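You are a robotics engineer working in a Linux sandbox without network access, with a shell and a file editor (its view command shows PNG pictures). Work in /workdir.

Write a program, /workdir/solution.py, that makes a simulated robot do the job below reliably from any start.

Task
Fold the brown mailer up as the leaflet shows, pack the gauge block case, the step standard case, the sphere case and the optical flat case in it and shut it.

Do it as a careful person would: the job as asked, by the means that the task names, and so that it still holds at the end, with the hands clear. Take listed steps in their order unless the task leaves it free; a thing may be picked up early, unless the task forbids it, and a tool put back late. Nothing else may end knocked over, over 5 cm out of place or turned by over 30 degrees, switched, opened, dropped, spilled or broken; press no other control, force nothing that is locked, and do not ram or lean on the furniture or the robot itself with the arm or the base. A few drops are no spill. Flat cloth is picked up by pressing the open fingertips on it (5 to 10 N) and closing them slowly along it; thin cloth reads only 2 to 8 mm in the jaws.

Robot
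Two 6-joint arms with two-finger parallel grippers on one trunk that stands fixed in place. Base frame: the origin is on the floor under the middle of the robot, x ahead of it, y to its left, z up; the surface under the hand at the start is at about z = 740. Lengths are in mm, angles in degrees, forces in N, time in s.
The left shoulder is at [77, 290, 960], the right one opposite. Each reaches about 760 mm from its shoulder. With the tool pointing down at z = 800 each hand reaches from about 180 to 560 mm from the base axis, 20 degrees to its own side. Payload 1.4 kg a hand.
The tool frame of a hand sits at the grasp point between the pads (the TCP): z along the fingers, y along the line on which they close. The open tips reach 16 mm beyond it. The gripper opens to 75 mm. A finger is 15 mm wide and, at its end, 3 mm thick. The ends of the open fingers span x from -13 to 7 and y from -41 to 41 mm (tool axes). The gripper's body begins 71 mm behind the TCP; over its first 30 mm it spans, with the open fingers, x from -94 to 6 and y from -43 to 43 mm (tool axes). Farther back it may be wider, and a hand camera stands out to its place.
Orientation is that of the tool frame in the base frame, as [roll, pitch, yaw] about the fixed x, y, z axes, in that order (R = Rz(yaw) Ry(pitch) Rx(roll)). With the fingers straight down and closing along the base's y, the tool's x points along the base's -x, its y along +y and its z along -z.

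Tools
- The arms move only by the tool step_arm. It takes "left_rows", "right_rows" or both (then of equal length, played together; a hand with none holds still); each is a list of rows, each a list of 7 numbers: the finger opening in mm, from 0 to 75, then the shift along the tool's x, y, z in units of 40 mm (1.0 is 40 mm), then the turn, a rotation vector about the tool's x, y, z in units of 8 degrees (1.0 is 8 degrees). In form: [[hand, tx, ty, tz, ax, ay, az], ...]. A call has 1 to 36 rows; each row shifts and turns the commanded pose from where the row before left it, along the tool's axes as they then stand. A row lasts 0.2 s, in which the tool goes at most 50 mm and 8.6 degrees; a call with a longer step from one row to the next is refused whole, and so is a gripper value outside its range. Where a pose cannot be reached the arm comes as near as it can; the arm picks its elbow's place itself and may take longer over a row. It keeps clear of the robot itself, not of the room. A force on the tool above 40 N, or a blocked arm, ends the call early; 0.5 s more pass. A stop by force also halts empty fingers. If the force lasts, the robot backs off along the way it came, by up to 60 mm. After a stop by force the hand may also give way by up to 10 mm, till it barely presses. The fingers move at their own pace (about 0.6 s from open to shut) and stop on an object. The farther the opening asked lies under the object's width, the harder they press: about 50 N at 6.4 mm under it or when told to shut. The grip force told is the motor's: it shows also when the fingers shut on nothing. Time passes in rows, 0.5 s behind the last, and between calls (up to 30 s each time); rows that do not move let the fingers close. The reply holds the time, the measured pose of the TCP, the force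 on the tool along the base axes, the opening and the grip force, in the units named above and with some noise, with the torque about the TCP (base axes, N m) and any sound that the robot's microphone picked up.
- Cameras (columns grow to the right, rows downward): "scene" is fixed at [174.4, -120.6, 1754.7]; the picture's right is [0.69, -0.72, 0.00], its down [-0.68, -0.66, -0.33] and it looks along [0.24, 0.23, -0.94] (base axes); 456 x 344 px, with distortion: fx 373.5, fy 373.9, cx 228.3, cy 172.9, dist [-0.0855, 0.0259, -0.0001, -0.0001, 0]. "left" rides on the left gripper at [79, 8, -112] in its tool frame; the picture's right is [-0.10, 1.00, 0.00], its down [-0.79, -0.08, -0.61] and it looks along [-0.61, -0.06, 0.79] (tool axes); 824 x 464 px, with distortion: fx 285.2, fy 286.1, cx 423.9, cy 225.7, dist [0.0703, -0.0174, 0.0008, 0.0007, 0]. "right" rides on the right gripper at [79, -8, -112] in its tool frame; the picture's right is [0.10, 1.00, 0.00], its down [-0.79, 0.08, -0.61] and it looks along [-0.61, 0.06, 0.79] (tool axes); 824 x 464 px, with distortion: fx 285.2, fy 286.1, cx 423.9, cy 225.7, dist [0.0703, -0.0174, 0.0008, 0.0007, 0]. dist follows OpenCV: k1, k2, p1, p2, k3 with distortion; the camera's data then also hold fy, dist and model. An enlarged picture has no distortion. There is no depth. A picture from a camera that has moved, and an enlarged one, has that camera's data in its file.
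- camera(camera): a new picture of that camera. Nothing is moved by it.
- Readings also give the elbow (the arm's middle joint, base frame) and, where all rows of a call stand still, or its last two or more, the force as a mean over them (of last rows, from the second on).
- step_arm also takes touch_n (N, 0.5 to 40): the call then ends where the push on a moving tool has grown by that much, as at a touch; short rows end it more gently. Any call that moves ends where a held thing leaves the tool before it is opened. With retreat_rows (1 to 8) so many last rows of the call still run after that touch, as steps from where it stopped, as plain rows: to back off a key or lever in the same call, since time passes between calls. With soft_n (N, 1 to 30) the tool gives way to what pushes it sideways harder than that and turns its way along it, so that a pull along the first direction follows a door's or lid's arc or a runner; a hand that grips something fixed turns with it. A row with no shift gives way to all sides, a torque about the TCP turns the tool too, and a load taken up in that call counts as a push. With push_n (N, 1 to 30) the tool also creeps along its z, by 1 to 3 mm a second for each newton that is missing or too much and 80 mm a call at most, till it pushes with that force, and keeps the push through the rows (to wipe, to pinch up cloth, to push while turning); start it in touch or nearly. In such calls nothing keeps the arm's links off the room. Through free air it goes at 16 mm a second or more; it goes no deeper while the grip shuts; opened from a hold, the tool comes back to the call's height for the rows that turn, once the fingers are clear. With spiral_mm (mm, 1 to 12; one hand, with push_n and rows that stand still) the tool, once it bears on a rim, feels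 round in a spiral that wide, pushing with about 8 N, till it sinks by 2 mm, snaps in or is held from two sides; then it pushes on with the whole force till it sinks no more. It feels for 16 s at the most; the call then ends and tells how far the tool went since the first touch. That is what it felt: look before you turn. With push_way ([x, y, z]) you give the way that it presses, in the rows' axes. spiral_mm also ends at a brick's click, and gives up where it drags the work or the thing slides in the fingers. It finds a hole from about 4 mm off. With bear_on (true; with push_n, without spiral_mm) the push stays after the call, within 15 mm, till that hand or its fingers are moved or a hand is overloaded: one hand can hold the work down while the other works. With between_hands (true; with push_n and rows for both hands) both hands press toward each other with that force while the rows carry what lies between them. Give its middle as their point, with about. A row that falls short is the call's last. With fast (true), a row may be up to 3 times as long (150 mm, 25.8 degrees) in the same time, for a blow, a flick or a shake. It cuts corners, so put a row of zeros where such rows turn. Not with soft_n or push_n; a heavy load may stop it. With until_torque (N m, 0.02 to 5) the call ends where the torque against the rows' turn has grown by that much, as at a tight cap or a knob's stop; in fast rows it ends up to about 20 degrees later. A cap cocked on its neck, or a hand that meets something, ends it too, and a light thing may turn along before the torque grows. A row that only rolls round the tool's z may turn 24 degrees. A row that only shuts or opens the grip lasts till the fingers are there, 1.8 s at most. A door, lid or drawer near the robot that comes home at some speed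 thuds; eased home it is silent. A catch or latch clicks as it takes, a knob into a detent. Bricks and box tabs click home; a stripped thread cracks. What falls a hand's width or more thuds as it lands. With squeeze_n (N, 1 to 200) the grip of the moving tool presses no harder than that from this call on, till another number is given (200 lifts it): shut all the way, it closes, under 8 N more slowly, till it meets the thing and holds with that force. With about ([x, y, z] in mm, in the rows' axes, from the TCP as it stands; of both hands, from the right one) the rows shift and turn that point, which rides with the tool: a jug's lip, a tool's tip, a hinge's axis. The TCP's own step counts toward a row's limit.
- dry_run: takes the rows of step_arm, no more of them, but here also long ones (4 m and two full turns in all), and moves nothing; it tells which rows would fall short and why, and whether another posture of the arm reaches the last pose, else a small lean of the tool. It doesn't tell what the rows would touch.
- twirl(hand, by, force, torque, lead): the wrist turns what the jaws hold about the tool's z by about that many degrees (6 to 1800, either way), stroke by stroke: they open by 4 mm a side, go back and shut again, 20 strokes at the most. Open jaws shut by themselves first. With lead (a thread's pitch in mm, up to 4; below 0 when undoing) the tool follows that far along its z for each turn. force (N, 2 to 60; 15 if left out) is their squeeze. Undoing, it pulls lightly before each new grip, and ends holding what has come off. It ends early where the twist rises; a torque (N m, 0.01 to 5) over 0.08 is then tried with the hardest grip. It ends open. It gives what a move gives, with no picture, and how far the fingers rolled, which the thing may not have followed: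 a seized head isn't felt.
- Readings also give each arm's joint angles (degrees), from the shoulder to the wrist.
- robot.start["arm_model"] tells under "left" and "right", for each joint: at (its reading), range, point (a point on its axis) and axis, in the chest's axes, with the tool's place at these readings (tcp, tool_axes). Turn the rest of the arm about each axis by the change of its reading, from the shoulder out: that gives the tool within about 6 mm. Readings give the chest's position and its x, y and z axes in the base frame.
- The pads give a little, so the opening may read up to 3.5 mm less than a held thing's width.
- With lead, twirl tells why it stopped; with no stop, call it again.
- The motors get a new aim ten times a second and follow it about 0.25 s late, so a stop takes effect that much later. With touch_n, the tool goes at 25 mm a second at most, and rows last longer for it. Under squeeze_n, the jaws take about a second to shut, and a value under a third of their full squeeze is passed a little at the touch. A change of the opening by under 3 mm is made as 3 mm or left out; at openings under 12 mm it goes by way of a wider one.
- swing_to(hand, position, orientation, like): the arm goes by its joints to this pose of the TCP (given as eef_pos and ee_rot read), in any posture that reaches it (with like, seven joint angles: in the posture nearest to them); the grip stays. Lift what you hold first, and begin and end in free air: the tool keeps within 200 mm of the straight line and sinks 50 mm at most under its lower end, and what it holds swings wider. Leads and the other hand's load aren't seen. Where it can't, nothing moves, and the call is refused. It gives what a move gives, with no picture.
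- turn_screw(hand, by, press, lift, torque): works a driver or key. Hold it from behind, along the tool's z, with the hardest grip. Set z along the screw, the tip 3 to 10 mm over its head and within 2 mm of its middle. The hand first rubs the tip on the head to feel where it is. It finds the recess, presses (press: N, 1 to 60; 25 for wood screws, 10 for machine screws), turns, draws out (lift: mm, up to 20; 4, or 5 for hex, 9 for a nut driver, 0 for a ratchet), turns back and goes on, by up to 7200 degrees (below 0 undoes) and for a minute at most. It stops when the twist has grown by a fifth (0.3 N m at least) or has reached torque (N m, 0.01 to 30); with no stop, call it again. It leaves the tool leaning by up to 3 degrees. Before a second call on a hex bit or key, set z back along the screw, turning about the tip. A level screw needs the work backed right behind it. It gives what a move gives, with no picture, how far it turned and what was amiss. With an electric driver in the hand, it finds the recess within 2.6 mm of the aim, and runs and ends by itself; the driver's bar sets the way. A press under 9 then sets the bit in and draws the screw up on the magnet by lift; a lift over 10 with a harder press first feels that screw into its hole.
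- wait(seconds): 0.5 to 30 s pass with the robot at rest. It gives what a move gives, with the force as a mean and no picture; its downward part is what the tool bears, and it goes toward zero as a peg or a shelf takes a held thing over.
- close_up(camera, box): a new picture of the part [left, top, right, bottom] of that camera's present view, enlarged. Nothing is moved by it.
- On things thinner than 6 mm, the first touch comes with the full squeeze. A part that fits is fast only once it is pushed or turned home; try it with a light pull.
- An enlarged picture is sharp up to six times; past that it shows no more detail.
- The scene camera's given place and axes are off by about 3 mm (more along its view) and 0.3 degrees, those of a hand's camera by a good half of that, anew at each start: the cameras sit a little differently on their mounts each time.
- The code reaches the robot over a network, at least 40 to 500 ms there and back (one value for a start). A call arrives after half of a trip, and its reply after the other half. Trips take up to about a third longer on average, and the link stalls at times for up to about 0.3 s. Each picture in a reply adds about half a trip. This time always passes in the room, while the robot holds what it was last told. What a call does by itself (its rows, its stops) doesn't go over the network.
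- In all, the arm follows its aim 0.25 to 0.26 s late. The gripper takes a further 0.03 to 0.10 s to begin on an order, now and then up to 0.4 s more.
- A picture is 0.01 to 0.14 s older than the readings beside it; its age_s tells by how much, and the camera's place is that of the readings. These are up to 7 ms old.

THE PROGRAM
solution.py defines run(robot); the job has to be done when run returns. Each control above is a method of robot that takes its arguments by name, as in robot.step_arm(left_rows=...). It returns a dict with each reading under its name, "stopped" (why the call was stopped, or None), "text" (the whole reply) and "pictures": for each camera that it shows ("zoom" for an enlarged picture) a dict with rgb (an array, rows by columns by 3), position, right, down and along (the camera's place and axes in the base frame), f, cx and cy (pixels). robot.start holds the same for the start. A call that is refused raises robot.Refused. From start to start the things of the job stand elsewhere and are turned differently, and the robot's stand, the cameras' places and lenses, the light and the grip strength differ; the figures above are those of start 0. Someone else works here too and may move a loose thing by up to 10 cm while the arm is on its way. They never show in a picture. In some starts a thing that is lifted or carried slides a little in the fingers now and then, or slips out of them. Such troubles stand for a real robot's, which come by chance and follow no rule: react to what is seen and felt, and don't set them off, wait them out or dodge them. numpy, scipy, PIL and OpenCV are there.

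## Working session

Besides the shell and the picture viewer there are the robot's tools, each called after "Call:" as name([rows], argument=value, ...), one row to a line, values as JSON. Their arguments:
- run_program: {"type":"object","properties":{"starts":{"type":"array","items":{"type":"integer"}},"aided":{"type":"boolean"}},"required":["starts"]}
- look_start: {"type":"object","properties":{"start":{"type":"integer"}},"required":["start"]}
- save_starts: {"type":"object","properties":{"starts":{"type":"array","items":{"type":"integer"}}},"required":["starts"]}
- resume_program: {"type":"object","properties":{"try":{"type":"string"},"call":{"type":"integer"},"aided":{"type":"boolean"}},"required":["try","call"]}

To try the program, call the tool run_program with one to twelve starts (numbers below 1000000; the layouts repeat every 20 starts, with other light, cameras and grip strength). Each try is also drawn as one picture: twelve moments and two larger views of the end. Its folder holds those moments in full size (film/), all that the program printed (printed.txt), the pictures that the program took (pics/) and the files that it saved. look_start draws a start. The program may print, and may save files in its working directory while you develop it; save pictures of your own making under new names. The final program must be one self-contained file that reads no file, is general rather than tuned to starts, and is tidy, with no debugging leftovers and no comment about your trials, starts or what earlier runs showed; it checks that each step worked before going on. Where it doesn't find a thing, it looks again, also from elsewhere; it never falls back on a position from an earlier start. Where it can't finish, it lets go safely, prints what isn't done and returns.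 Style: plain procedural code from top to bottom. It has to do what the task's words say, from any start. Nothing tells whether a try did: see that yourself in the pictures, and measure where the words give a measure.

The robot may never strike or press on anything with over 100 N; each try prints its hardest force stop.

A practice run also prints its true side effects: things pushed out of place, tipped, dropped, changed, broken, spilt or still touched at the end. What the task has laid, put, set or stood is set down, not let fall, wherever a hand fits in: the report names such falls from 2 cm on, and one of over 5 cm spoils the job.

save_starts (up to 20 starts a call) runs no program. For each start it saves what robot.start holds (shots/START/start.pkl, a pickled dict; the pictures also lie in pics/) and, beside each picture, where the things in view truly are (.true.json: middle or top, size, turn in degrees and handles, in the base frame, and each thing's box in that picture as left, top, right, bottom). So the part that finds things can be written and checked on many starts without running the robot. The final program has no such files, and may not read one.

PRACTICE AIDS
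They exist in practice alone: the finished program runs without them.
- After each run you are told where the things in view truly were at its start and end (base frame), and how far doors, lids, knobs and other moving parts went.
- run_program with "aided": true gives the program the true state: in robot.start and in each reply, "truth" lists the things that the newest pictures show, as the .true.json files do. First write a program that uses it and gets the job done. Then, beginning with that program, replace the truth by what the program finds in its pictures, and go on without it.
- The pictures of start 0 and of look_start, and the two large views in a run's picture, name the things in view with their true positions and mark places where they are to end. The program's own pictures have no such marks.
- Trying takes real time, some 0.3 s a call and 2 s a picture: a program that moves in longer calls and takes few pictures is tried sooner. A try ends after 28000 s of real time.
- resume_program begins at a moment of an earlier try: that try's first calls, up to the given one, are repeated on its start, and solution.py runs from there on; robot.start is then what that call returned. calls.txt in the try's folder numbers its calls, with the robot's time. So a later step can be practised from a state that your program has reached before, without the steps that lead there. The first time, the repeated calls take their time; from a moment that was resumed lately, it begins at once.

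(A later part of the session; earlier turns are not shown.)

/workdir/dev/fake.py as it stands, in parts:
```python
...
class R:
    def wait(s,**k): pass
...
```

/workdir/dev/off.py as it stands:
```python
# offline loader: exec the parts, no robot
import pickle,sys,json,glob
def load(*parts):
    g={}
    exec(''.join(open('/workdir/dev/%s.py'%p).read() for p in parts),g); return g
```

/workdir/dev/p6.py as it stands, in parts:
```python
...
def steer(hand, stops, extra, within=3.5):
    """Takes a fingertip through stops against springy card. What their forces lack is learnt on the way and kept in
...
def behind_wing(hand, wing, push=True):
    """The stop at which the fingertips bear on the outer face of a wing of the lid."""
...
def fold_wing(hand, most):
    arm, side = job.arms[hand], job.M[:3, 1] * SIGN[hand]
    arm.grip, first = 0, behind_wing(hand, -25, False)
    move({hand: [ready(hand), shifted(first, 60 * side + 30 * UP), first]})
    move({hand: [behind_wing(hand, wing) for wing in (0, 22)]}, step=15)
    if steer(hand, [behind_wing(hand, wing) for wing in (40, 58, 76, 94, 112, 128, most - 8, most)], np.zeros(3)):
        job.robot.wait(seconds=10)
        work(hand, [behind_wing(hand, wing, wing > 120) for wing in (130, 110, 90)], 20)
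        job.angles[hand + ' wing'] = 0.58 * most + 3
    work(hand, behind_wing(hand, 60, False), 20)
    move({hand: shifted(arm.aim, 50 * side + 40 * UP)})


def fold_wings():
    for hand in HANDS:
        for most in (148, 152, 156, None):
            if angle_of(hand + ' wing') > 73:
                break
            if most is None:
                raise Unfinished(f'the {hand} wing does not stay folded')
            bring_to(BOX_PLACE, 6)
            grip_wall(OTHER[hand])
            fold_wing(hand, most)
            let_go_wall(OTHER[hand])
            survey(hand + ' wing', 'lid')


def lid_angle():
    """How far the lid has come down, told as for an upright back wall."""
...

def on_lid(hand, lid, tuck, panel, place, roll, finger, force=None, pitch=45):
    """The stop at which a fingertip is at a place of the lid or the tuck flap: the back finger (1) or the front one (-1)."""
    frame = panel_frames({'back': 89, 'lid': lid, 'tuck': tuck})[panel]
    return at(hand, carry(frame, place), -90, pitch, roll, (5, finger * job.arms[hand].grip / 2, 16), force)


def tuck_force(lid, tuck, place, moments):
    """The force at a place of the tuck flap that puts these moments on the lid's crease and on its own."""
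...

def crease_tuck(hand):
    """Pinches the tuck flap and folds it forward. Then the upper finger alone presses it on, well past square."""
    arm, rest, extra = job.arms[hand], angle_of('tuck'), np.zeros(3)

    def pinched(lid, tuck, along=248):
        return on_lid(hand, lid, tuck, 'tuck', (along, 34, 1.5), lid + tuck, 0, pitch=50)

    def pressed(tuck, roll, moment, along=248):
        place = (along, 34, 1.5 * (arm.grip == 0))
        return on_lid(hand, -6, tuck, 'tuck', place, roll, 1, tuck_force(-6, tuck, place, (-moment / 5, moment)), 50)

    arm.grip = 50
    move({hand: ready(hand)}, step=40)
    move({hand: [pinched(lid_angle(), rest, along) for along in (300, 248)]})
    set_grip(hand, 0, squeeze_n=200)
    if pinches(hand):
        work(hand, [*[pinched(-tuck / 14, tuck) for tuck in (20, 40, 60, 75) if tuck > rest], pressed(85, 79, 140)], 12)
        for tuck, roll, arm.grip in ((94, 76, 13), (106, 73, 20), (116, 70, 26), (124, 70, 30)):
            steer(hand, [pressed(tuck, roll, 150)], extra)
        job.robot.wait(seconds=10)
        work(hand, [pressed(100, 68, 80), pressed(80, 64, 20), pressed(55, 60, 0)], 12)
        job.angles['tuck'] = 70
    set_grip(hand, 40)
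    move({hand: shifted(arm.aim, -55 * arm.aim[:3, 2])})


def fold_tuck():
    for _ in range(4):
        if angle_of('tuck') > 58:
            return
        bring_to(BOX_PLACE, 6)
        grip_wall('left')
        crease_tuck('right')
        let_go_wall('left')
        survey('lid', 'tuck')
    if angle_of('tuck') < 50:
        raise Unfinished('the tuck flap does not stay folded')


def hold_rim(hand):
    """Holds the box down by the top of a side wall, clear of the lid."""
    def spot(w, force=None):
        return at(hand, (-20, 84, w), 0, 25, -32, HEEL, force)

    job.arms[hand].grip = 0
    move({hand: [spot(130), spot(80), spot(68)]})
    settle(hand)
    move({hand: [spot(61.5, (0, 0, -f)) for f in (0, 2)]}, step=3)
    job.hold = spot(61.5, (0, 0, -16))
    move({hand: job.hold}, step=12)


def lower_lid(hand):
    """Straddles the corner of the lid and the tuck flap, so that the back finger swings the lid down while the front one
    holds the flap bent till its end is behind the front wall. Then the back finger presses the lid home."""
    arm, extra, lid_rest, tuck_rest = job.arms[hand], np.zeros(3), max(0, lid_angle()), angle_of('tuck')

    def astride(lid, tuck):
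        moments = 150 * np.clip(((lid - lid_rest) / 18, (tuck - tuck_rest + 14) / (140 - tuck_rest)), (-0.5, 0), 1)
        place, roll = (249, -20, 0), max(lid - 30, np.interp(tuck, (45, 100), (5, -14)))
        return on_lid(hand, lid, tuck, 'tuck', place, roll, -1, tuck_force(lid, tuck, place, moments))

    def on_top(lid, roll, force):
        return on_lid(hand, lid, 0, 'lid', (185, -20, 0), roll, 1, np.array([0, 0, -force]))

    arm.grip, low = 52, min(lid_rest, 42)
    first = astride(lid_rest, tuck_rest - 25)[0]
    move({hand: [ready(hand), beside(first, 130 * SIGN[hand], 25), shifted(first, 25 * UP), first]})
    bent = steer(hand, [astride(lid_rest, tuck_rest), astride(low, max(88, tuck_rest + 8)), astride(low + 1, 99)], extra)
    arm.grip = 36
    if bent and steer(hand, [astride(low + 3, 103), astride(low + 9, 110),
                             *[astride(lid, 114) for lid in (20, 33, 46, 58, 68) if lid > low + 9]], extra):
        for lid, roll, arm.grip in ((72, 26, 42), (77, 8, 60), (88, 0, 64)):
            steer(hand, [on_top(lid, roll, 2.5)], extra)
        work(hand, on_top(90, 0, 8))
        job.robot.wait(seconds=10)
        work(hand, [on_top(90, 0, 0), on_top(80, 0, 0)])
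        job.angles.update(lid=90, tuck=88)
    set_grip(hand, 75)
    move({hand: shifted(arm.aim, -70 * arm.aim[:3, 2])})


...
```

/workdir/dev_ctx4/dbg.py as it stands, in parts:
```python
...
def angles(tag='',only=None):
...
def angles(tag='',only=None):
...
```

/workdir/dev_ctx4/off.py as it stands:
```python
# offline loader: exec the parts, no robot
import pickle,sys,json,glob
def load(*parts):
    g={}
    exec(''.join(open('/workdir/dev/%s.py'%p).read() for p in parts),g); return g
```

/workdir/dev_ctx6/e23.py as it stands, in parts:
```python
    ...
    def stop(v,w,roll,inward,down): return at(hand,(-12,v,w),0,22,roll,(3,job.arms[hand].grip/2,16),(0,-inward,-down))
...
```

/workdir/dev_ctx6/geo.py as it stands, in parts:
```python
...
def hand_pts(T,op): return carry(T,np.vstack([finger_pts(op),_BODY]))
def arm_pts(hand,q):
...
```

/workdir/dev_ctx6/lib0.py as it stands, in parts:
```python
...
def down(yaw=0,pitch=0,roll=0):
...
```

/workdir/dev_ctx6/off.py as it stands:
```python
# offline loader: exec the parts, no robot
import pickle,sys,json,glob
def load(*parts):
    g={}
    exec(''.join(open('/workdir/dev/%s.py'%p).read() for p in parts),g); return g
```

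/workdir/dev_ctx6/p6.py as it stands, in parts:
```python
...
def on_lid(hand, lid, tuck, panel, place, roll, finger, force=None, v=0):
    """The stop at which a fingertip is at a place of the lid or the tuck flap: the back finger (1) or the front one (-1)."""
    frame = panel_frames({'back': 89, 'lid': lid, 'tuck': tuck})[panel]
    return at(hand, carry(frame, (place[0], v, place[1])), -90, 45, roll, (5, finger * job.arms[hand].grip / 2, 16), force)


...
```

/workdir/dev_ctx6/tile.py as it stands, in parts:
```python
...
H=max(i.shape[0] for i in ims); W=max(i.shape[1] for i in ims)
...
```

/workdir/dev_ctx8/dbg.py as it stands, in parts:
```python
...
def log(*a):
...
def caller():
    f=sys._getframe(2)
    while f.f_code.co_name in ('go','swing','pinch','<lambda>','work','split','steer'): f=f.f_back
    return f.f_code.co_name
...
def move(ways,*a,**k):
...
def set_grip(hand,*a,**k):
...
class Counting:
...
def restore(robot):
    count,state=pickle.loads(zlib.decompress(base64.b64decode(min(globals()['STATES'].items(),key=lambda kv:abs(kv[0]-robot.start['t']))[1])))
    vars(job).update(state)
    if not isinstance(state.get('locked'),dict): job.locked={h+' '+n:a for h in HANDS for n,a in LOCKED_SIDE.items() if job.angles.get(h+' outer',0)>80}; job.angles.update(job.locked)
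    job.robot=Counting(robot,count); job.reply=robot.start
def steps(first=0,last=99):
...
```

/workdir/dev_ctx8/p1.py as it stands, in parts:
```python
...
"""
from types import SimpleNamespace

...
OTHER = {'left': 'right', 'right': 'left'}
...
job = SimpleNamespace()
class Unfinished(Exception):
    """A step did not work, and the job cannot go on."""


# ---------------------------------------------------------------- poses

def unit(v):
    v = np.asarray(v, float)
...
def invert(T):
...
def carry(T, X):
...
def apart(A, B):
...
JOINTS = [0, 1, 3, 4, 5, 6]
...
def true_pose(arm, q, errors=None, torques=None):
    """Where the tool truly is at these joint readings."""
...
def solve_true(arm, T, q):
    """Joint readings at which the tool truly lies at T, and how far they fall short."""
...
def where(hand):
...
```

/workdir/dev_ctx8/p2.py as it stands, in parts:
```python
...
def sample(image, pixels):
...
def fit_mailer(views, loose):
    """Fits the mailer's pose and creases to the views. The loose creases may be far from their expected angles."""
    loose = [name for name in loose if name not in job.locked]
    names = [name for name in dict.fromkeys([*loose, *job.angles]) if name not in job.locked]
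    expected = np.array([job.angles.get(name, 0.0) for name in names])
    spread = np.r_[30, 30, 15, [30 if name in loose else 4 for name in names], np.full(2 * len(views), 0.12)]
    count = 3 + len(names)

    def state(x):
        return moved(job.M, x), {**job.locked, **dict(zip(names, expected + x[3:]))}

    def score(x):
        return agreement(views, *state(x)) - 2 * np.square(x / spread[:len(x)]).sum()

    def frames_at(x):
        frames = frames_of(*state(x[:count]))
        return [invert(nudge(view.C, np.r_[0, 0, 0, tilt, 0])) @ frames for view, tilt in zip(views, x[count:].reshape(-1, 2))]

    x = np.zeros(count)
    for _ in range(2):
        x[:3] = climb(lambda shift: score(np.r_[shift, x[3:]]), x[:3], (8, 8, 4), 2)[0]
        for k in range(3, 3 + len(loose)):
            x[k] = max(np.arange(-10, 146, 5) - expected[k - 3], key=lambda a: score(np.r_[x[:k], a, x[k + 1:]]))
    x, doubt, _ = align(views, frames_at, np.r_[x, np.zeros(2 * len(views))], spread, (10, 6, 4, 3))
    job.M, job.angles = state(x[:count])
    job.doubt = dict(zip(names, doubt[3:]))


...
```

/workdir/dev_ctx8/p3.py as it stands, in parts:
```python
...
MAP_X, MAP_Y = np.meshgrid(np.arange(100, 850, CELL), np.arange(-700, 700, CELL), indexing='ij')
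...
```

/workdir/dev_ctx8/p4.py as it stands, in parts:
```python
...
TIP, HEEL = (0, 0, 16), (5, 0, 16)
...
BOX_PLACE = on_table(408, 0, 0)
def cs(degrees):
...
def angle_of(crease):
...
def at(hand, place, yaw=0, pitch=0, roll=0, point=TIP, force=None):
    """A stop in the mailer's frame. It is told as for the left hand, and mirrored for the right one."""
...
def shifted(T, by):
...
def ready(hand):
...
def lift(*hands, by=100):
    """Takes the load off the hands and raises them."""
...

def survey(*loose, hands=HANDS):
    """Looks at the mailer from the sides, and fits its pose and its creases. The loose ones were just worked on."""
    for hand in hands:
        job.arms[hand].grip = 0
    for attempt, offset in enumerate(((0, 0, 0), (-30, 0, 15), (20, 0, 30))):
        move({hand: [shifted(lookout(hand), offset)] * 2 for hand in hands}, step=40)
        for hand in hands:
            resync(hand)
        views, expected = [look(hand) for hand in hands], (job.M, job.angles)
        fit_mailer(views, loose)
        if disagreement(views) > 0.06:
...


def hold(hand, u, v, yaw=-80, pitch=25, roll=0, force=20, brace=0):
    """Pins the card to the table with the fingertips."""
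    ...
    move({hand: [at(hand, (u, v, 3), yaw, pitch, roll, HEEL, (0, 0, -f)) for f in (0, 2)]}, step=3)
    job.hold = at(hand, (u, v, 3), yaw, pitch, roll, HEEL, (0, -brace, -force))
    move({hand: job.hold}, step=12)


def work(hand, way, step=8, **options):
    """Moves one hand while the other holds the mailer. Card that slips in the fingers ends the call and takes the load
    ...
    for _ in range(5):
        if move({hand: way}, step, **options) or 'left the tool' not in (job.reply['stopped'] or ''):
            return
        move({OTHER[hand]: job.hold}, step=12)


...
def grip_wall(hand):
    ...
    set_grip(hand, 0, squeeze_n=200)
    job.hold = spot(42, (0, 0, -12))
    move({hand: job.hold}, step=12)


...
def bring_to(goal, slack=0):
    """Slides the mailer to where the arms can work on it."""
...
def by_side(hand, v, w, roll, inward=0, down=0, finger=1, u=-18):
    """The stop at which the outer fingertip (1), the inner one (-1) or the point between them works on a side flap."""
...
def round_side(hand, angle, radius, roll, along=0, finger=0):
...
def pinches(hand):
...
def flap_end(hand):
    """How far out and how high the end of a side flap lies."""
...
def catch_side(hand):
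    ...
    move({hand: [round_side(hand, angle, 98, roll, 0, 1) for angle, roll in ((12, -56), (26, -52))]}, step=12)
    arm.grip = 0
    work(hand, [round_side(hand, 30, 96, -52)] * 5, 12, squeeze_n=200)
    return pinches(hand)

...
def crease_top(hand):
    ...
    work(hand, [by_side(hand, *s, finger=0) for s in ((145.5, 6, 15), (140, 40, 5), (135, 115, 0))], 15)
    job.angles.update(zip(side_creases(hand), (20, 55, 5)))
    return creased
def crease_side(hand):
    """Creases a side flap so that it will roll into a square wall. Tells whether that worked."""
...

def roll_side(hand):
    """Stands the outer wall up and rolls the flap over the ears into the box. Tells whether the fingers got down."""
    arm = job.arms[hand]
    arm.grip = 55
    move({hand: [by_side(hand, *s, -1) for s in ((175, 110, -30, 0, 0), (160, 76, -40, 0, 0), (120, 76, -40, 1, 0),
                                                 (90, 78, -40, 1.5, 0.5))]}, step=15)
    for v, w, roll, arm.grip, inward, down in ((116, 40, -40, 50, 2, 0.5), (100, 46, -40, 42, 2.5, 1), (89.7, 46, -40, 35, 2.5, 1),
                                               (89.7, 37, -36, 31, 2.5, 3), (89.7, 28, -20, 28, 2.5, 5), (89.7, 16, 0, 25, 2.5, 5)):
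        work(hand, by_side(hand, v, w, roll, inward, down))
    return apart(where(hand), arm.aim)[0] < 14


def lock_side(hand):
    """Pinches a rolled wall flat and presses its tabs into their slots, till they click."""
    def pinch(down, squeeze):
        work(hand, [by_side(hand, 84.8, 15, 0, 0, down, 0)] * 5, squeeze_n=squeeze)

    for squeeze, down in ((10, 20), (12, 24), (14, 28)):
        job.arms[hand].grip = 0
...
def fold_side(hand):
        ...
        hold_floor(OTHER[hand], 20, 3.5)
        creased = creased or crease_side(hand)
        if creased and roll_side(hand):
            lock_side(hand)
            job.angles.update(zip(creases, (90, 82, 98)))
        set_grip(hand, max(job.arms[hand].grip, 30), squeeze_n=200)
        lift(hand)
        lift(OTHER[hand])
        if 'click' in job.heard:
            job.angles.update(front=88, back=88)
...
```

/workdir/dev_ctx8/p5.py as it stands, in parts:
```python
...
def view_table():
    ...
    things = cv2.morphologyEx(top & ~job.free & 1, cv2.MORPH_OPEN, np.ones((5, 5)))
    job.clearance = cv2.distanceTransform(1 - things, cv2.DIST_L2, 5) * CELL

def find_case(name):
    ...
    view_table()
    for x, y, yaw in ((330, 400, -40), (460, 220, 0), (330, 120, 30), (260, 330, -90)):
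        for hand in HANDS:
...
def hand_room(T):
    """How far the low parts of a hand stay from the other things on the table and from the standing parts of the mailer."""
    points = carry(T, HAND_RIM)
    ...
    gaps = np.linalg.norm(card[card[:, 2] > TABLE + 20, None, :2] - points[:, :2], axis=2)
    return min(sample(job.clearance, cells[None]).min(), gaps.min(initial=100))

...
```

View /workdir/pics/t.png

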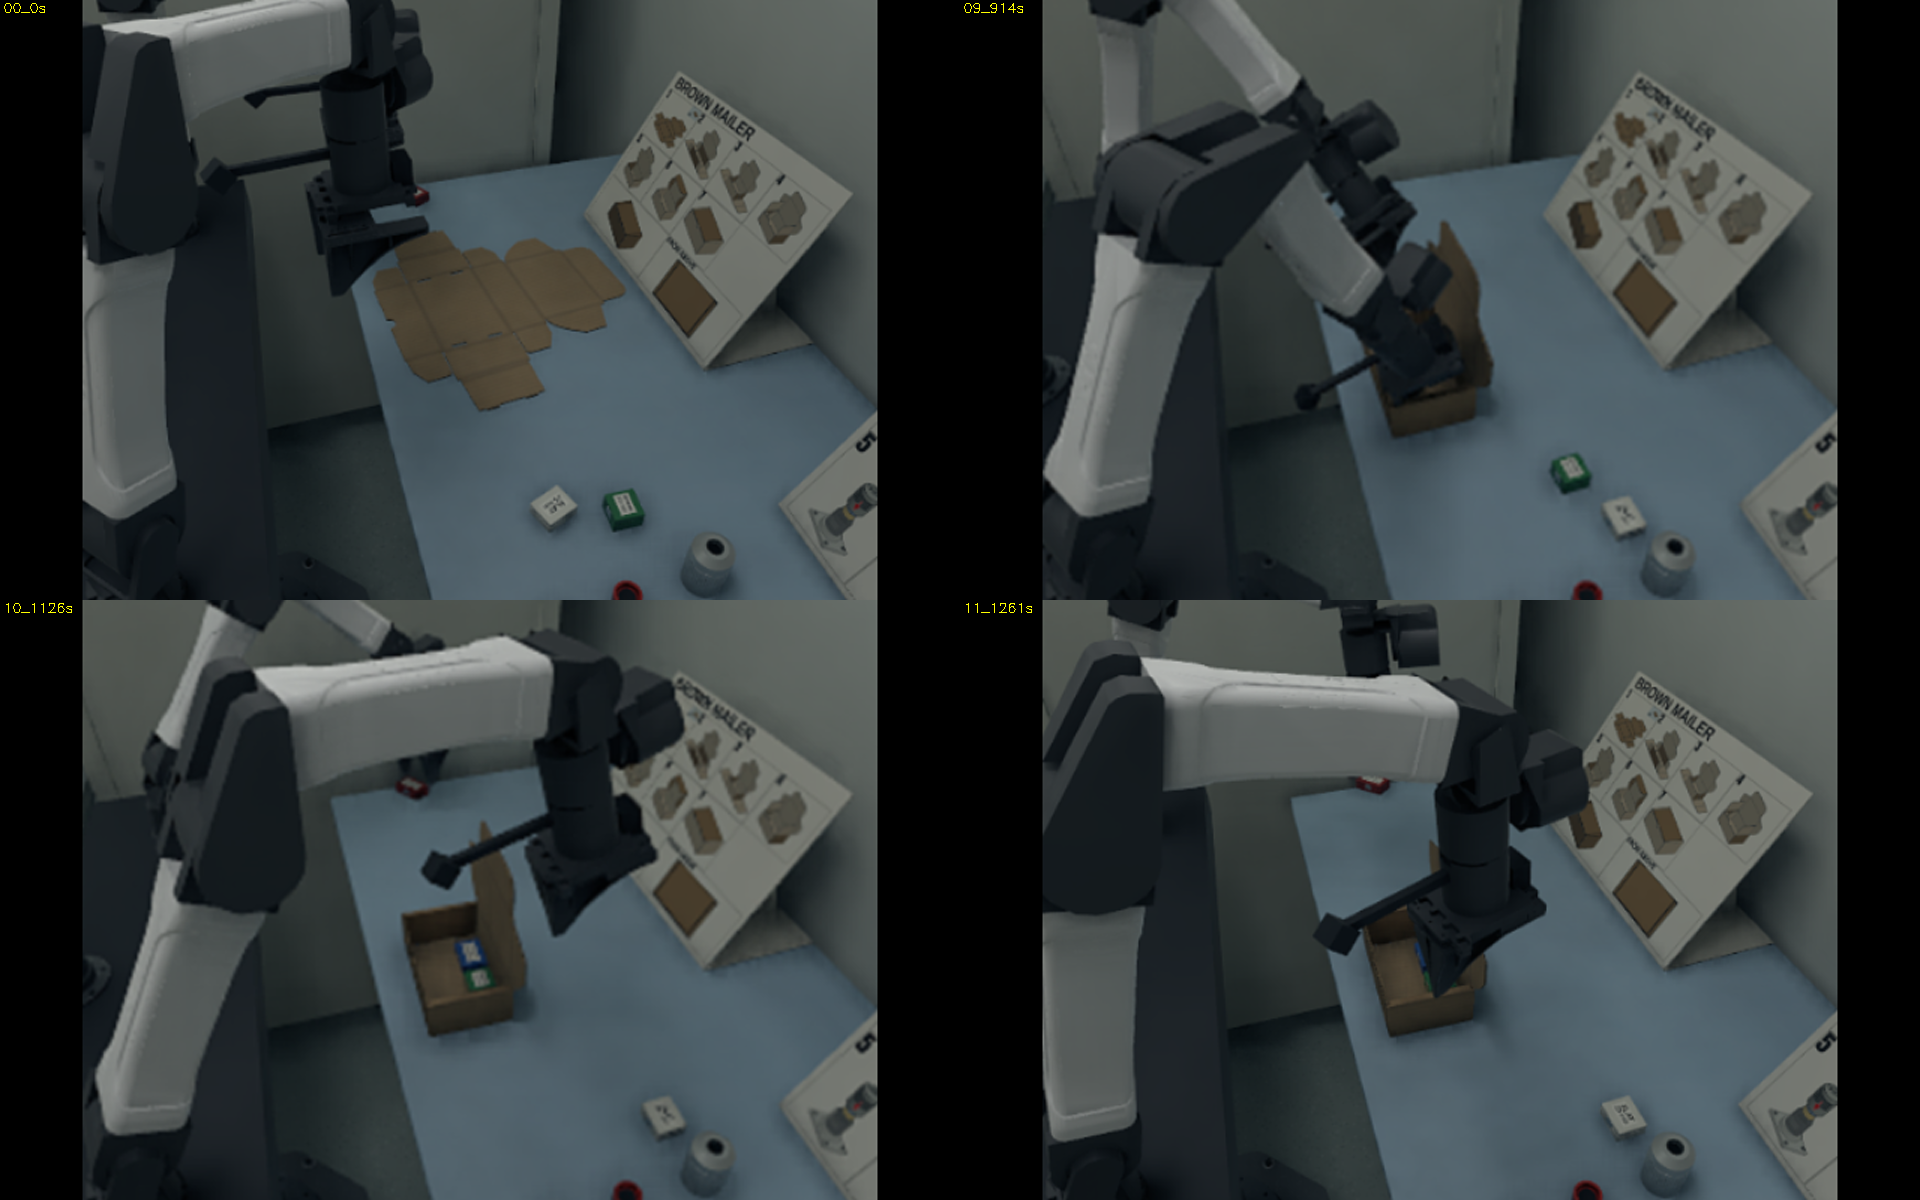

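```bash
cd /workdir; cat > /tmp/wall.py <<'E'
import sys; sys.path.insert(0,'/workdir/dev')
from replay import *
d='/workdir/runs/075_start9'
vars(job).update(pickle.load(open(d+'/ck_582.pkl','rb'))[1])
RAW,CMDS=pickle.load(open(d+'/raw.pkl','rb'))
for c,r,s in RAW:
    if c in (583,585,589,595,610,612,613,616,629,632,635):
        a=job.arms['left']; q=np.array(r['left_joint angles'])[JOINTS]; T=true_pose(a,q); H=hand_pts(T,r['left_opening']); A=arm_pts('left',q)
        print(c,carry(T,TIP).round(),'hand',H[H[:,1].argmax()].round(),'arm',A[A[:,1].argmax()].round(),carry(invert(T),A[A[:,1].argmax()]).round(),r['left_force'])
ims=[]
for s in (0,1,2,3,5,9,14,18):
    d='/workdir/runs/075_start%d'%s
    cks=sorted(int(re.findall(r'ck_(\d+)',f)[0]) for f in glob.glob(d+'/ck_*.pkl'))
    st=pickle.load(open(d+'/ck_%d.pkl'%cks[6],'rb'))[1]; f=st['free']
    print(s,'edge y',[int(MAP_Y[i][f[i]>0].max()) for i in (40,60,80,100) if f[i].any()],[int(MAP_Y[i][f[i]>0].min()) for i in (40,60,80,100) if f[i].any()],'x',MAP_X[f>0].min(),MAP_X[f>0].max())
    ims.append(cv2.resize(f[::-1,::-1]*255,None,fx=1.5,fy=1.5))
cv2.imwrite('pics/t2.png',np.vstack([np.hstack(ims[:4]),np.hstack(ims[4:])]))
E
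python3 /tmp/wall.py; python3 dev/tile.py pics/t.png 5 0.48 0.8 $(for s in $(seq 0 19); do ls shots/$s/pics/*left.png; done)
```

```text
583 [462. 471. 917.] hand [ 482.  557. 1015.] arm [ 512.  515. 1129.] [-134.   13. -161.] [0.4, -0.7, -0.9]
585 [470. 472. 779.] hand [488. 559. 877.] arm [514. 519. 992.] [-133.   14. -162.] [0.4, -6.4, 3.3]
589 [466. 474. 758.] hand [486. 560. 855.] arm [513. 520. 971.] [-133.   15. -162.] [-2.8, -9.2, 10.2]
595 [444. 465. 889.] hand [470. 558. 978.] arm [ 513.  525. 1094.] [-134.   11. -164.] [0.0, -6.3, -3.9]
610 [472. 472. 851.] hand [496. 560. 947.] arm [ 516.  525. 1064.] [-132.   20. -163.] [-0.6, -8.1, 6.0]
612 [475. 472. 786.] hand [498. 561. 880.] arm [519. 527. 998.] [-132.   19. -163.] [-3.5, -12.3, 6.4]
613 [476. 471. 762.] hand [499. 560. 856.] arm [519. 527. 974.] [-132.   19. -163.] [-0.9, -10.9, 7.9]
616 [450. 464. 898.] hand [482. 559. 983.] arm [ 517.  533. 1102.] [-133.   17. -166.] [-1.4, -6.9, -4.8]
629 [475. 471. 856.] hand [492. 560. 951.] arm [ 520.  522. 1069.] [-134.   13. -162.] [-2.8, -11.8, 6.8]
632 [477. 470. 763.] hand [499. 561. 856.] arm [522. 528. 974.] [-132.   18. -164.] [-3.1, -11.8, 8.0]
635 [451. 461. 896.] hand [477. 559. 979.] arm [ 521.  531. 1099.] [-134.   11. -165.] [-1.4, -8.4, -5.9]
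0 edge y [470, 470, 470, 470] [-680, -670, -635, -700] x 185.0 845.0
1 edge y [420, 420, 420, 420] [-675, -700, -680, -700] x 205.0 830.0
2 edge y [485, 485, 485, 485] [-680, -700, -700, -620] x 300.0 845.0
3 edge y [520, 520, 515] [-700, -700, -585] x 315.0 845.0
5 edge y [475, 475, 475, 475] [-680, -655, -630, -700] x 265.0 845.0
9 edge y [525, 525, 525] [-700, -700, -580] x 310.0 845.0
14 edge y [475, 475, 475, 475] [-230, -700, -700, -630] x 300.0 845.0
18 edge y [425, 430, 430, 430] [-680, -700, -675, -700] x 205.0 830.0
```

View /workdir/pics/t.png

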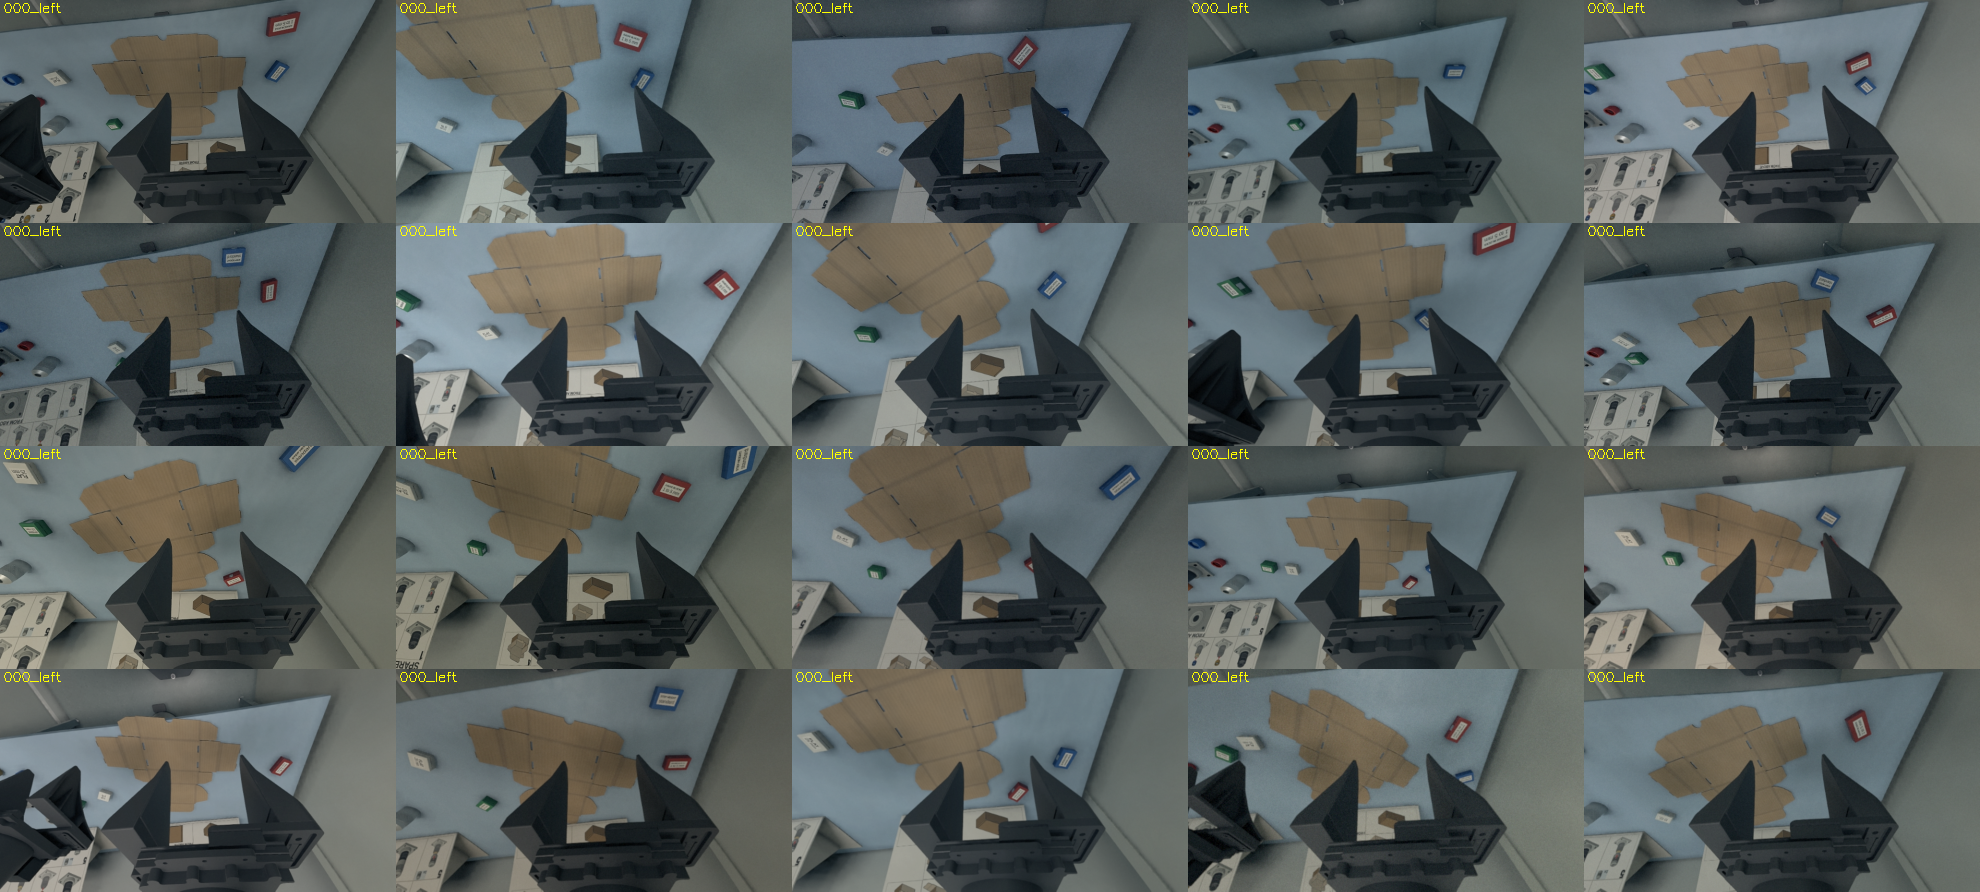

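View /workdir/pics/t2.png

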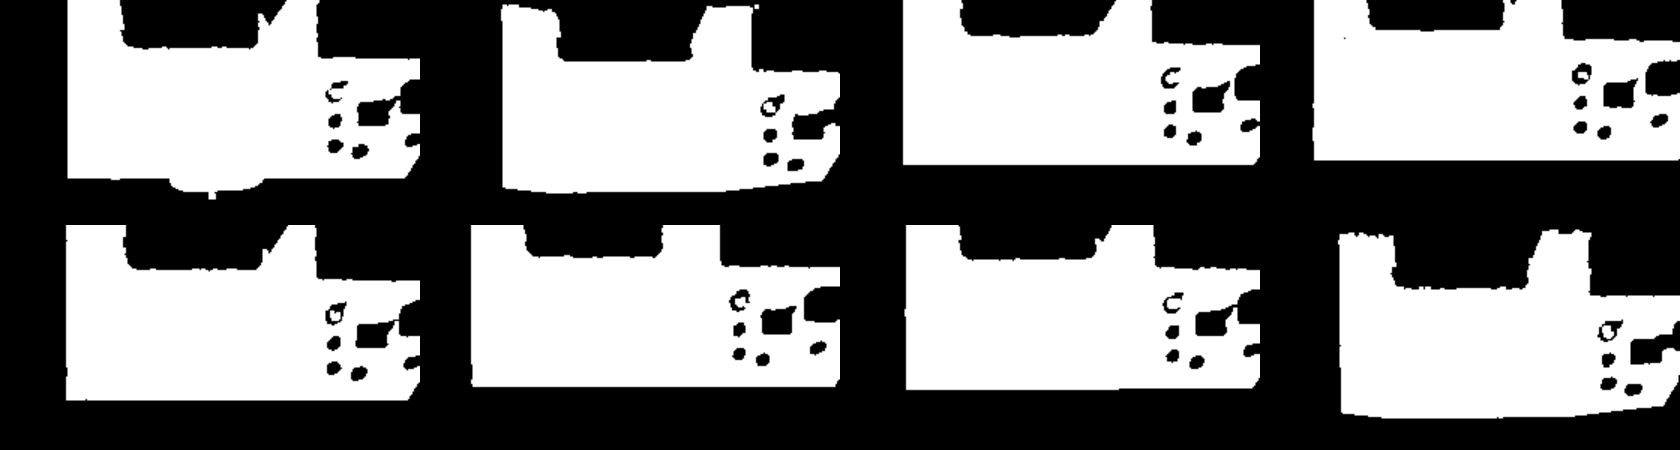

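```bash
cd /workdir; cat > /tmp/wall2.py <<'E'
import sys; sys.path.insert(0,'/workdir/dev')
from replay import *
import collections
for s in (1,18):
    d='/workdir/runs/075_start%d'%s
    cks=sorted(int(re.findall(r'ck_(\d+)',f)[0]) for f in glob.glob(d+'/ck_*.pkl'))
    vars(job).update(pickle.load(open(d+'/ck_%d.pkl'%cks[6],'rb'))[1])
    who={int(m.group(1)):m.group(2) for l in open(d+'/log.txt') if (m:=re.match(r'#(\d+) ([a-z_]+) ',l))}
    RAW,CMDS=pickle.load(open(d+'/raw.pkl','rb')); out=collections.defaultdict(float)
    a=job.arms['left']; q=Q0
    for c,tag,left,T,grip in pickle.load(open(d+'/aims.pkl','rb'))[::2]:
        if left:
            q=solve_true(a,T,q)[0]; y=max(hand_pts(T,grip)[:,1].max(),arm_pts('left',q)[:,1].max()); k=who.get(c+1,'calib'); out[k]=max(out[k],y)
    print(s,{k:round(v) for k,v in out.items() if v>370})
E
python3 /tmp/wall2.py; python3 - <<'E'
import json,glob
for s in range(20):
    f=glob.glob('/workdir/shots/%d/pics/*scene*.true.json'%s)
    T=json.load(open(f[0])); T=T if isinstance(T,list) else T.get('things',T)
    print(s,[(t['name'][:12],[round(x) for x in t.get('centre',t.get('top',[0,0]))[:2]]) for t in T if 'leaflet' in t['name'] or 'hood' in t['name'] or t['name']=='brown mailer'])
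E
```

```text
1 {'calib': 408, 'view_table': 398, 'hold': 373, 'drag': 371, 'pick_case': 431, 'carry_case': 425, 'catch_side': 408}
18 {'calib': 454, 'view_table': 398, 'pick_case': 457, 'carry_case': 442, 'catch_side': 384}
0 [('brown mailer', [403, 18])]
1 [('brown mailer', [343, 46])]
2 [('brown mailer', [463, 101])]
3 [('brown mailer', [445, 115])]
4 [('brown mailer', [409, 10]), ('probe hood', [535, -420])]
5 [('brown mailer', [375, 67]), ('probe hood', [535, -420])]
6 [('brown mailer', [351, 21])]
7 [('brown mailer', [309, 15])]
8 [('brown mailer', [328, 13])]
9 [('brown mailer', [457, 136])]
10 [('brown mailer', [424, 30])]
11 [('brown mailer', [325, 10])]
12 [('brown mailer', [326, -17])]
13 [('brown mailer', [435, 138]), ('probe hood', [585, -370])]
14 [('brown mailer', [460, 93])]
15 [('brown mailer', [411, 53])]
16 [('brown mailer', [432, 112])]
17 [('brown mailer', [342, 90])]
18 [('brown mailer', [391, 29])]
19 [('brown mailer', [413, -35])]
```

```bash
cd /workdir; cp -r dev dev_ctx9; python3 - <<'E'
import re
def sub(f,a,b,n=1):
    s=open('dev/'+f).read(); assert s.count(a)>=1,(f,a); 
    if n==1: assert s.count(a)==1,(f,a,s.count(a))
    open('dev/'+f,'w').write(s.replace(a,b))
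sub('p1.py','from types import SimpleNamespace','from contextlib import suppress\nfrom types import SimpleNamespace')
sub('p1.py','''    """A step did not work, and the job cannot go on."""
''','''    """A step did not work, and the job cannot go on."""


class Upset(Exception):
    """A hand was stopped in its work, which has to be begun anew."""
''')
sub('p2.py','np.arange(-10, 146, 5)','np.arange(-10, 106, 5)')
sub('p4.py','''def survey(*loose''','''def withdraw(hand, opening, by):
    """Opens a hand and draws it back along its fingers."""
    set_grip(hand, opening, squeeze_n=200)
    T = job.arms[hand].aim
    move({hand: shifted(T, -by * T[:3, 2])})


def survey(*loose''')
sub('p4.py','''def hold(hand, u, v,''','''def bear(hand, stop):
    """Makes a hand the one that holds the mailer, at this stop."""
    job.hold = stop
    for _ in range(3):
        if move({hand: stop}, step=12):
            return


def hold(hand, u, v,''')
sub('p4.py','''    job.hold = at(hand, (u, v, 3), yaw, pitch, roll, HEEL, (0, -brace, -force))
    move({hand: job.hold}, step=12)
''','''    bear(hand, at(hand, (u, v, 3), yaw, pitch, roll, HEEL, (0, -brace, -force)))
''')
sub('p4.py','''        if move({hand: way}, step, **options) or 'left the tool' not in (job.reply['stopped'] or ''):
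            return
        move({OTHER[hand]: job.hold}, step=12)
''','''        if move({hand: way}, step, **options):
            return
        if 'left the tool' not in job.reply['stopped']:
            break
        bear(OTHER[hand], job.hold)
    raise Upset
''')
sub('p4.py','''    job.hold = spot(42, (0, 0, -12))
    move({hand: job.hold}, step=12)
''','''    bear(hand, spot(42, (0, 0, -12)))
''')
sub('p4.py','''    arm.grip = 50
    move({hand: [by_side(hand, 228''','''    T, force, point = job.hold
    bear(OTHER[hand], (T, 0.8 * force, point))
    arm.grip = 50
    move({hand: [by_side(hand, 228''')
sub('p4.py','''    arm.grip = 0
    work(hand, [round_side(hand, 30, 96, -52)] * 5, 12, squeeze_n=200)
''','''    for arm.grip in (14, 7, 0):
        work(hand, [round_side(hand, 30, 96, -52)] * 3, 12, squeeze_n=200)
''')
s=open('dev/p4.py').read()
a=s.index('def roll_side'); b=s.index('def lock_side')
s=s[:a]+'''def roll_side(hand):
    """The inner finger pushes the flap in and the outer one slips under the wall and stands it up. Together they roll the
    flap over the ears into the box. Tells whether the fingers got down."""
    arm = job.arms[hand]
    height = np.clip(max(flap_end(hand)[1] - 9, 18 + 58 * cs(angle_of(hand + ' outer'))[1]), 58, 76)
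    arm.grip = height
    move({hand: [by_side(hand, *s, -1) for s in ((178, 110, -40, 0, 0), (162, height, -54, 0, 0), (120, height, -54, 1, 0),
                                                 (90, height + 3, -54, 1.5, 0.5))]}, step=15)
    for v, w, roll, arm.grip, inward, down in (
            (116, 26, -53, 61, 2, 0.5), (103, 39, -45, 49, 2.5, 0.5), (89.7, 46, -40, 35, 2.5, 1),
            (89.7, 37, -36, 31, 2.5, 3), (89.7, 28, -20, 28, 2.5, 5), (89.7, 16, 0, 25, 2.5, 5)):
        work(hand, by_side(hand, v, w, roll, inward, down))
        if apart(where(hand), arm.aim)[0] > 19:
            return False
    return True


'''+s[b:]
open('dev/p4.py','w').write(s)
sub('p4.py','''        creased = creased or crease_side(hand)
        if creased and roll_side(hand):
            lock_side(hand)
            job.angles.update(zip(creases, (90, 82, 98)))
        set_grip(hand, max(job.arms[hand].grip, 30), squeeze_n=200)
        lift(hand)
        lift(OTHER[hand])
''','''        with suppress(Upset):
            creased = creased and angle_of(creases[1]) + angle_of(creases[2]) > 40 or crease_side(hand)
            if creased and roll_side(hand):
                job.angles.update(zip(creases, (90, 82, 98)))
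                lock_side(hand)
        withdraw(hand, max(job.arms[hand].grip, 30), 62)
        lift(hand, by=50)
        lift(OTHER[hand])
''')
sub('p4.py','(20, 55, 5)','(20, 60, 5)')
# shutting
sub('p6.py','''    if steer(hand, [behind_wing(hand, wing) for wing in (40, 58, 76, 94, 112, 128, most - 8, most)], np.zeros(3)):
        job.robot.wait(seconds=10)
        work(hand, [behind_wing(hand, wing, wing > 120) for wing in (130, 110, 90)], 20)
        job.angles[hand + ' wing'] = 0.58 * most + 3
    work(hand, behind_wing(hand, 60, False), 20)
''','''    with suppress(Upset):
        if steer(hand, [behind_wing(hand, wing) for wing in (40, 58, 76, 94, 112, 128, most - 8, most)], np.zeros(3)):
            job.robot.wait(seconds=10)
            job.angles[hand + ' wing'] = 0.58 * most + 3
            work(hand, [behind_wing(hand, wing, wing > 120) for wing in (130, 110, 90)], 20)
    move({hand: behind_wing(hand, 60, False)}, step=20)
''')
s=open('dev/p6.py').read()
a=s.index('def crease_tuck'); b=s.index('def hold_rim'); c=s.index('def lower_lid')
rim=s[b:c].replace('''    job.hold = spot(61.5, (0, 0, -16))
    move({hand: job.hold}, step=12)
''','''    bear(hand, spot(61.5, (0, 0, -16)))
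''')
s=s[:a]+rim+'''def crease_tuck(hand):
    """Pinches the tuck flap and folds it forward. Then the upper finger alone presses it on, well past square."""
    arm, rest, extra = job.arms[hand], angle_of('tuck'), np.zeros(3)

    def pinched(lid, tuck, along=248):
        return on_lid(hand, lid, tuck, 'tuck', (along, 0, 1.5), lid + tuck, 0)

    def pressed(tuck, roll, moment):
        place = (248, 0, 1.5 * (arm.grip == 0))
        return on_lid(hand, -6, tuck, 'tuck', place, roll, 1, tuck_force(-6, tuck, place, (-moment / 5, moment)))

    arm.grip = 50
    move({hand: ready(hand)}, step=40)
    move({hand: [pinched(lid_angle(), rest, along) for along in (300, 248)]})
    set_grip(hand, 0, squeeze_n=200)
    if not pinches(hand):
        return
    work(hand, [*[pinched(-tuck / 14, tuck) for tuck in (20, 40, 60, 75) if tuck > rest], pressed(85, 79, 140)], 12)
    job.angles['tuck'] = 60
    for tuck, roll, arm.grip in ((94, 76, 13), (106, 73, 20), (116, 70, 26), (123, 70, 30)):
        if not steer(hand, [pressed(tuck, roll, 150)], extra):
            return
    job.robot.wait(seconds=10)
    work(hand, [pressed(100, 68, 80), pressed(78, 64, 20)], 12)


def fold_tuck():
    for _ in range(4):
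        if angle_of('tuck') > 58:
            return
        bring_to(BOX_PLACE, 6)
        hold_rim('left')
        with suppress(Upset):
            crease_tuck('right')
        withdraw('right', 40, 60)
        lift('left')
        survey('lid', 'tuck')
    if angle_of('tuck') < 50:
        raise Unfinished('the tuck flap does not stay folded')


'''+s[c:]
open('dev/p6.py','w').write(s)
sub('p6.py','''        job.angles.update(lid=90, tuck=88)
    set_grip(hand, 75)
    move({hand: shifted(arm.aim, -70 * arm.aim[:3, 2])})
''','''''')
sub('p6.py','''        job.robot.wait(seconds=10)
        work(hand, [on_top(90, 0, 0)''','''        job.robot.wait(seconds=10)
        job.angles.update(lid=90, tuck=88)
        work(hand, [on_top(90, 0, 0)''')
sub('p6.py','''        bring_to(BOX_PLACE, 6)
        hold_rim('right')
        lower_lid('left')
''','''        if lid_angle() < 10:
            fold_tuck()
        bring_to(BOX_PLACE, 6)
        hold_rim('right')
        with suppress(Upset):
            lower_lid('left')
        withdraw('left', 75, 70)
''')
sub('p6.py','''def on_lid(hand, lid, tuck, panel, place, roll, finger, force=None, pitch=45):''','''def on_lid(hand, lid, tuck, panel, place, roll, finger, force=None):''')
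sub('p6.py','-90, pitch, roll, (5, finger','-90, 45, roll, (5, finger')
# the wall behind the table's edge
sub('p5.py','''    job.clearance = cv2''','''    job.edge = np.median([MAP_Y[row, top[row] > 0].max() for row in range(len(top)) if top[row].any()])
    job.clearance = cv2''')
sub('p5.py','((330, 400, -40), (460, 220, 0), (330, 120, 30), (260, 330, -90))','((330, 330, -40), (460, 220, 0), (330, 120, 30), (260, 290, -90))')
sub('p5.py','''    """How far the low parts of a hand stay from the other things on the table and from the standing parts of the mailer."""''',
'''    """How far a hand stays from the other things on the table, from the standing parts of the mailer and from the room's
    wall behind the table's left edge."""''')
sub('p5.py','''    return min(sample(job.clearance, cells[None]).min(), gaps.min(initial=100))''',
'''    to_wall = job.edge + 25 - max(points[:, 1].max(), carry(T, (-44, 0, -165))[1] + 70)
    return min(sample(job.clearance, cells[None]).min(), gaps.min(initial=100), to_wall + 2 * min(to_wall - 5, 0))''')
sub('dbg.py',"    job.robot=Counting(robot,count)","    if 'edge' not in state and 'free' in state: job.edge=MAP_Y[70][job.free[70]>0].max()\n    job.robot=Counting(robot,count)")
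sub('dbg.py',"'work','split','steer')","'work','split','steer','bear')")
E
grep -n "edge" dev/p5.py | head; cat dev/t3.py | head -50; cat dev/fake.py | head -60
```

```text
46:    job.edge = np.median([MAP_Y[row, top[row] > 0].max() for row in range(len(top)) if top[row].any()])
95:    wall behind the table's left edge."""
100:    to_wall = job.edge + 25 - max(points[:, 1].max(), carry(T, (-44, 0, -165))[1] + 70)
# offline: table map + staging plans on logged views
import sys; sys.path.insert(0,'/workdir/dev')
from replay import *
import replay as RP
from data import views_of,rebuild
import time
ims=[]
for run in sys.argv[1:]:
    L=views_of(run); offline(); job.tints={}; job.packed={}; job.mistaken={}; job.cases={}
    over=[e for e in L if e['tag'] in('over','view_table')][:4]; job.M=over[0]['M']
    V=[rebuild(G,e) for e in over]; it=iter(V+V); G['look']=lambda h:next(it); G['move']=lambda *a,**k:True
    t=time.time(); view_table(); print(run,'%.1fs'%(time.time()-t),{n[:2]:T[:2,3].round().tolist() for n,T in job.cases.items()})
    im=np.full((*MAP_X.shape,3),90,np.uint8); im[job.free>0]=255; im[job.clearance==0]=(0,0,200); im[mailer_cells(job.M)>0]=(100,160,200)
    for n in job.cases: im[case_cells(n)>0]=(200,0,0)
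    area=sliding_area(); im[area>0]=im[area>0]*.85
    for n in CASES:
        if lies_in(n,area):
            t=time.time(); plans=[plan_move(n,a) for a in (area|folding_area(),area)]; _,(e,g,goal)=min(enumerate(plans),key=lambda p:p[1][0]+12*p[0])
            print(' first',n[:2],'%.0f'%e,g,goal[:2,3],'%.1fs'%(time.time()-t)); job.cases[n]=goal; im[case_cells(n)>0]=(200,200,0)
    job.M=BACK_WALL_PLACE; area=folding_area()|grown(mailer_cells(job.M),10)
    for n in CASES:
        if lies_in(n,area) or min(strain(n,job.cases[n],*g) for g in packing_grips(n))>5:
            t=time.time(); e,g,goal=plan_move(n,area); print(' second',n[:2],'%.0f'%e,g,goal[:2,3],'%.1fs'%(time.time()-t)); job.cases[n]=goal; im[case_cells(n)>0]=(0,160,0)
    ims.append(cv2.resize(im[::-1,::-1][20:-10],None,fx=2,fy=2,interpolation=0))
ims+=[ims[0]*0]*(-len(ims)%3)
cv2.imwrite('pics/t.png',np.vstack([np.hstack(ims[i:i+3]) for i in range(0,len(ims),3)]))
# fake.py: runs motion-only steps on a robot without physics; reports joint room and the commanded camera's x
import sys; sys.path.insert(0,'/workdir/dev')
from replay import *
np.set_printoptions(precision=0,suppress=True,linewidth=200)
REC=[]
_cf=G['command_for']
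def cf(arm,T,load):
    C=_cf(arm,T,load); q=arm.q; qc=solve(arm,C,q)[0]
    short=apart(true_pose(arm,q),T)[0]
    room=-short if short>1 else min(min((x-arm.limits[:,0]).min(),(arm.limits[:,1]-x).min(),x[2]-12) for x in (q,qc))
    cam=carry(C,(98,0,-121)); REC.append((arm is job.arms['left'],room,cam[0]-np.interp(abs(cam[1]),(130,210,300),(175,147,100)),T,q)); return C
def play(commands,**k):
    for h in commands:
        job.arms[h].command=commands[h][-1]; job.reply[h+'_opening']=2.4 if not job.arms[h].grip else job.arms[h].grip
    return True
G.update(command_for=cf,play=play,settle=lambda *a,**k:None,glance=lambda h:True,survey=lambda *a,**k:None,where=lambda h:job.arms[h].aim)
class R:
    def wait(s,**k): pass
def trial(tag,f):
    for h in HANDS:
        job.arms[h].q=solve_true(job.arms[h],lookout(h),Q0)[0]; job.arms[h].aim=lookout(h); job.arms[h].load=np.zeros(6)
    REC.clear(); f()
    out=[]
    for left in (True,False):
        r=[x for x in REC if x[0]==left]
        if r: w=min(r,key=lambda x:x[1]); out.append('%s room %3.0f trunk %3.0f'%('RL'[left],w[1],min(x[2] for x in r)))
    print('  %-12s'%tag,' | '.join(out))
def setup(x,y=0,yaw=0):
    offline(x,y,yaw); job.robot=R(); job.reply={'stopped':None}; job.heard=''; job.doubt={}; job.locked={}
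if __name__=='__main__':
  for x in (408,):
    setup(x); print(x); job.angles={'back':74,'front':76}
    trial('hold',lambda:[hold_floor(h,20,3.5) for h in HANDS])
    trial('ears',lambda:[(move({h:ready(h)}),fold_ear(h,w)) for h in HANDS for w in ('front','back')])
    trial('nudge back',lambda:[(move({h:ready(h)}),nudge_back(h)) for h in HANDS])
    trial('nudge front',lambda:[(move({h:ready(h)}),nudge_front(h)) for h in HANDS])
    trial('crease',lambda:[crease_side(h) for h in HANDS])
    trial('roll',lambda:[roll_side(h) for h in HANDS])
    trial('lock28',lambda:[move({h:by_side(h,84.8,15,0,0,28,0)}) for h in HANDS])
    job.angles.update(back=89); trial('gripwall',lambda:[grip_wall(h) for h in HANDS])
    trial('wing',lambda:[fold_wing(h,150) for h in HANDS])
    trial('tuck',lambda:crease_tuck('right'))
    trial('rim',lambda:hold_rim('right'))
    job.angles.update(back=89,lid=0,tuck=68); trial('lid',lambda:lower_lid('left')); job.angles.update(back=89,lid=55,tuck=68); trial('lid again',lambda:lower_lid('left'))
```

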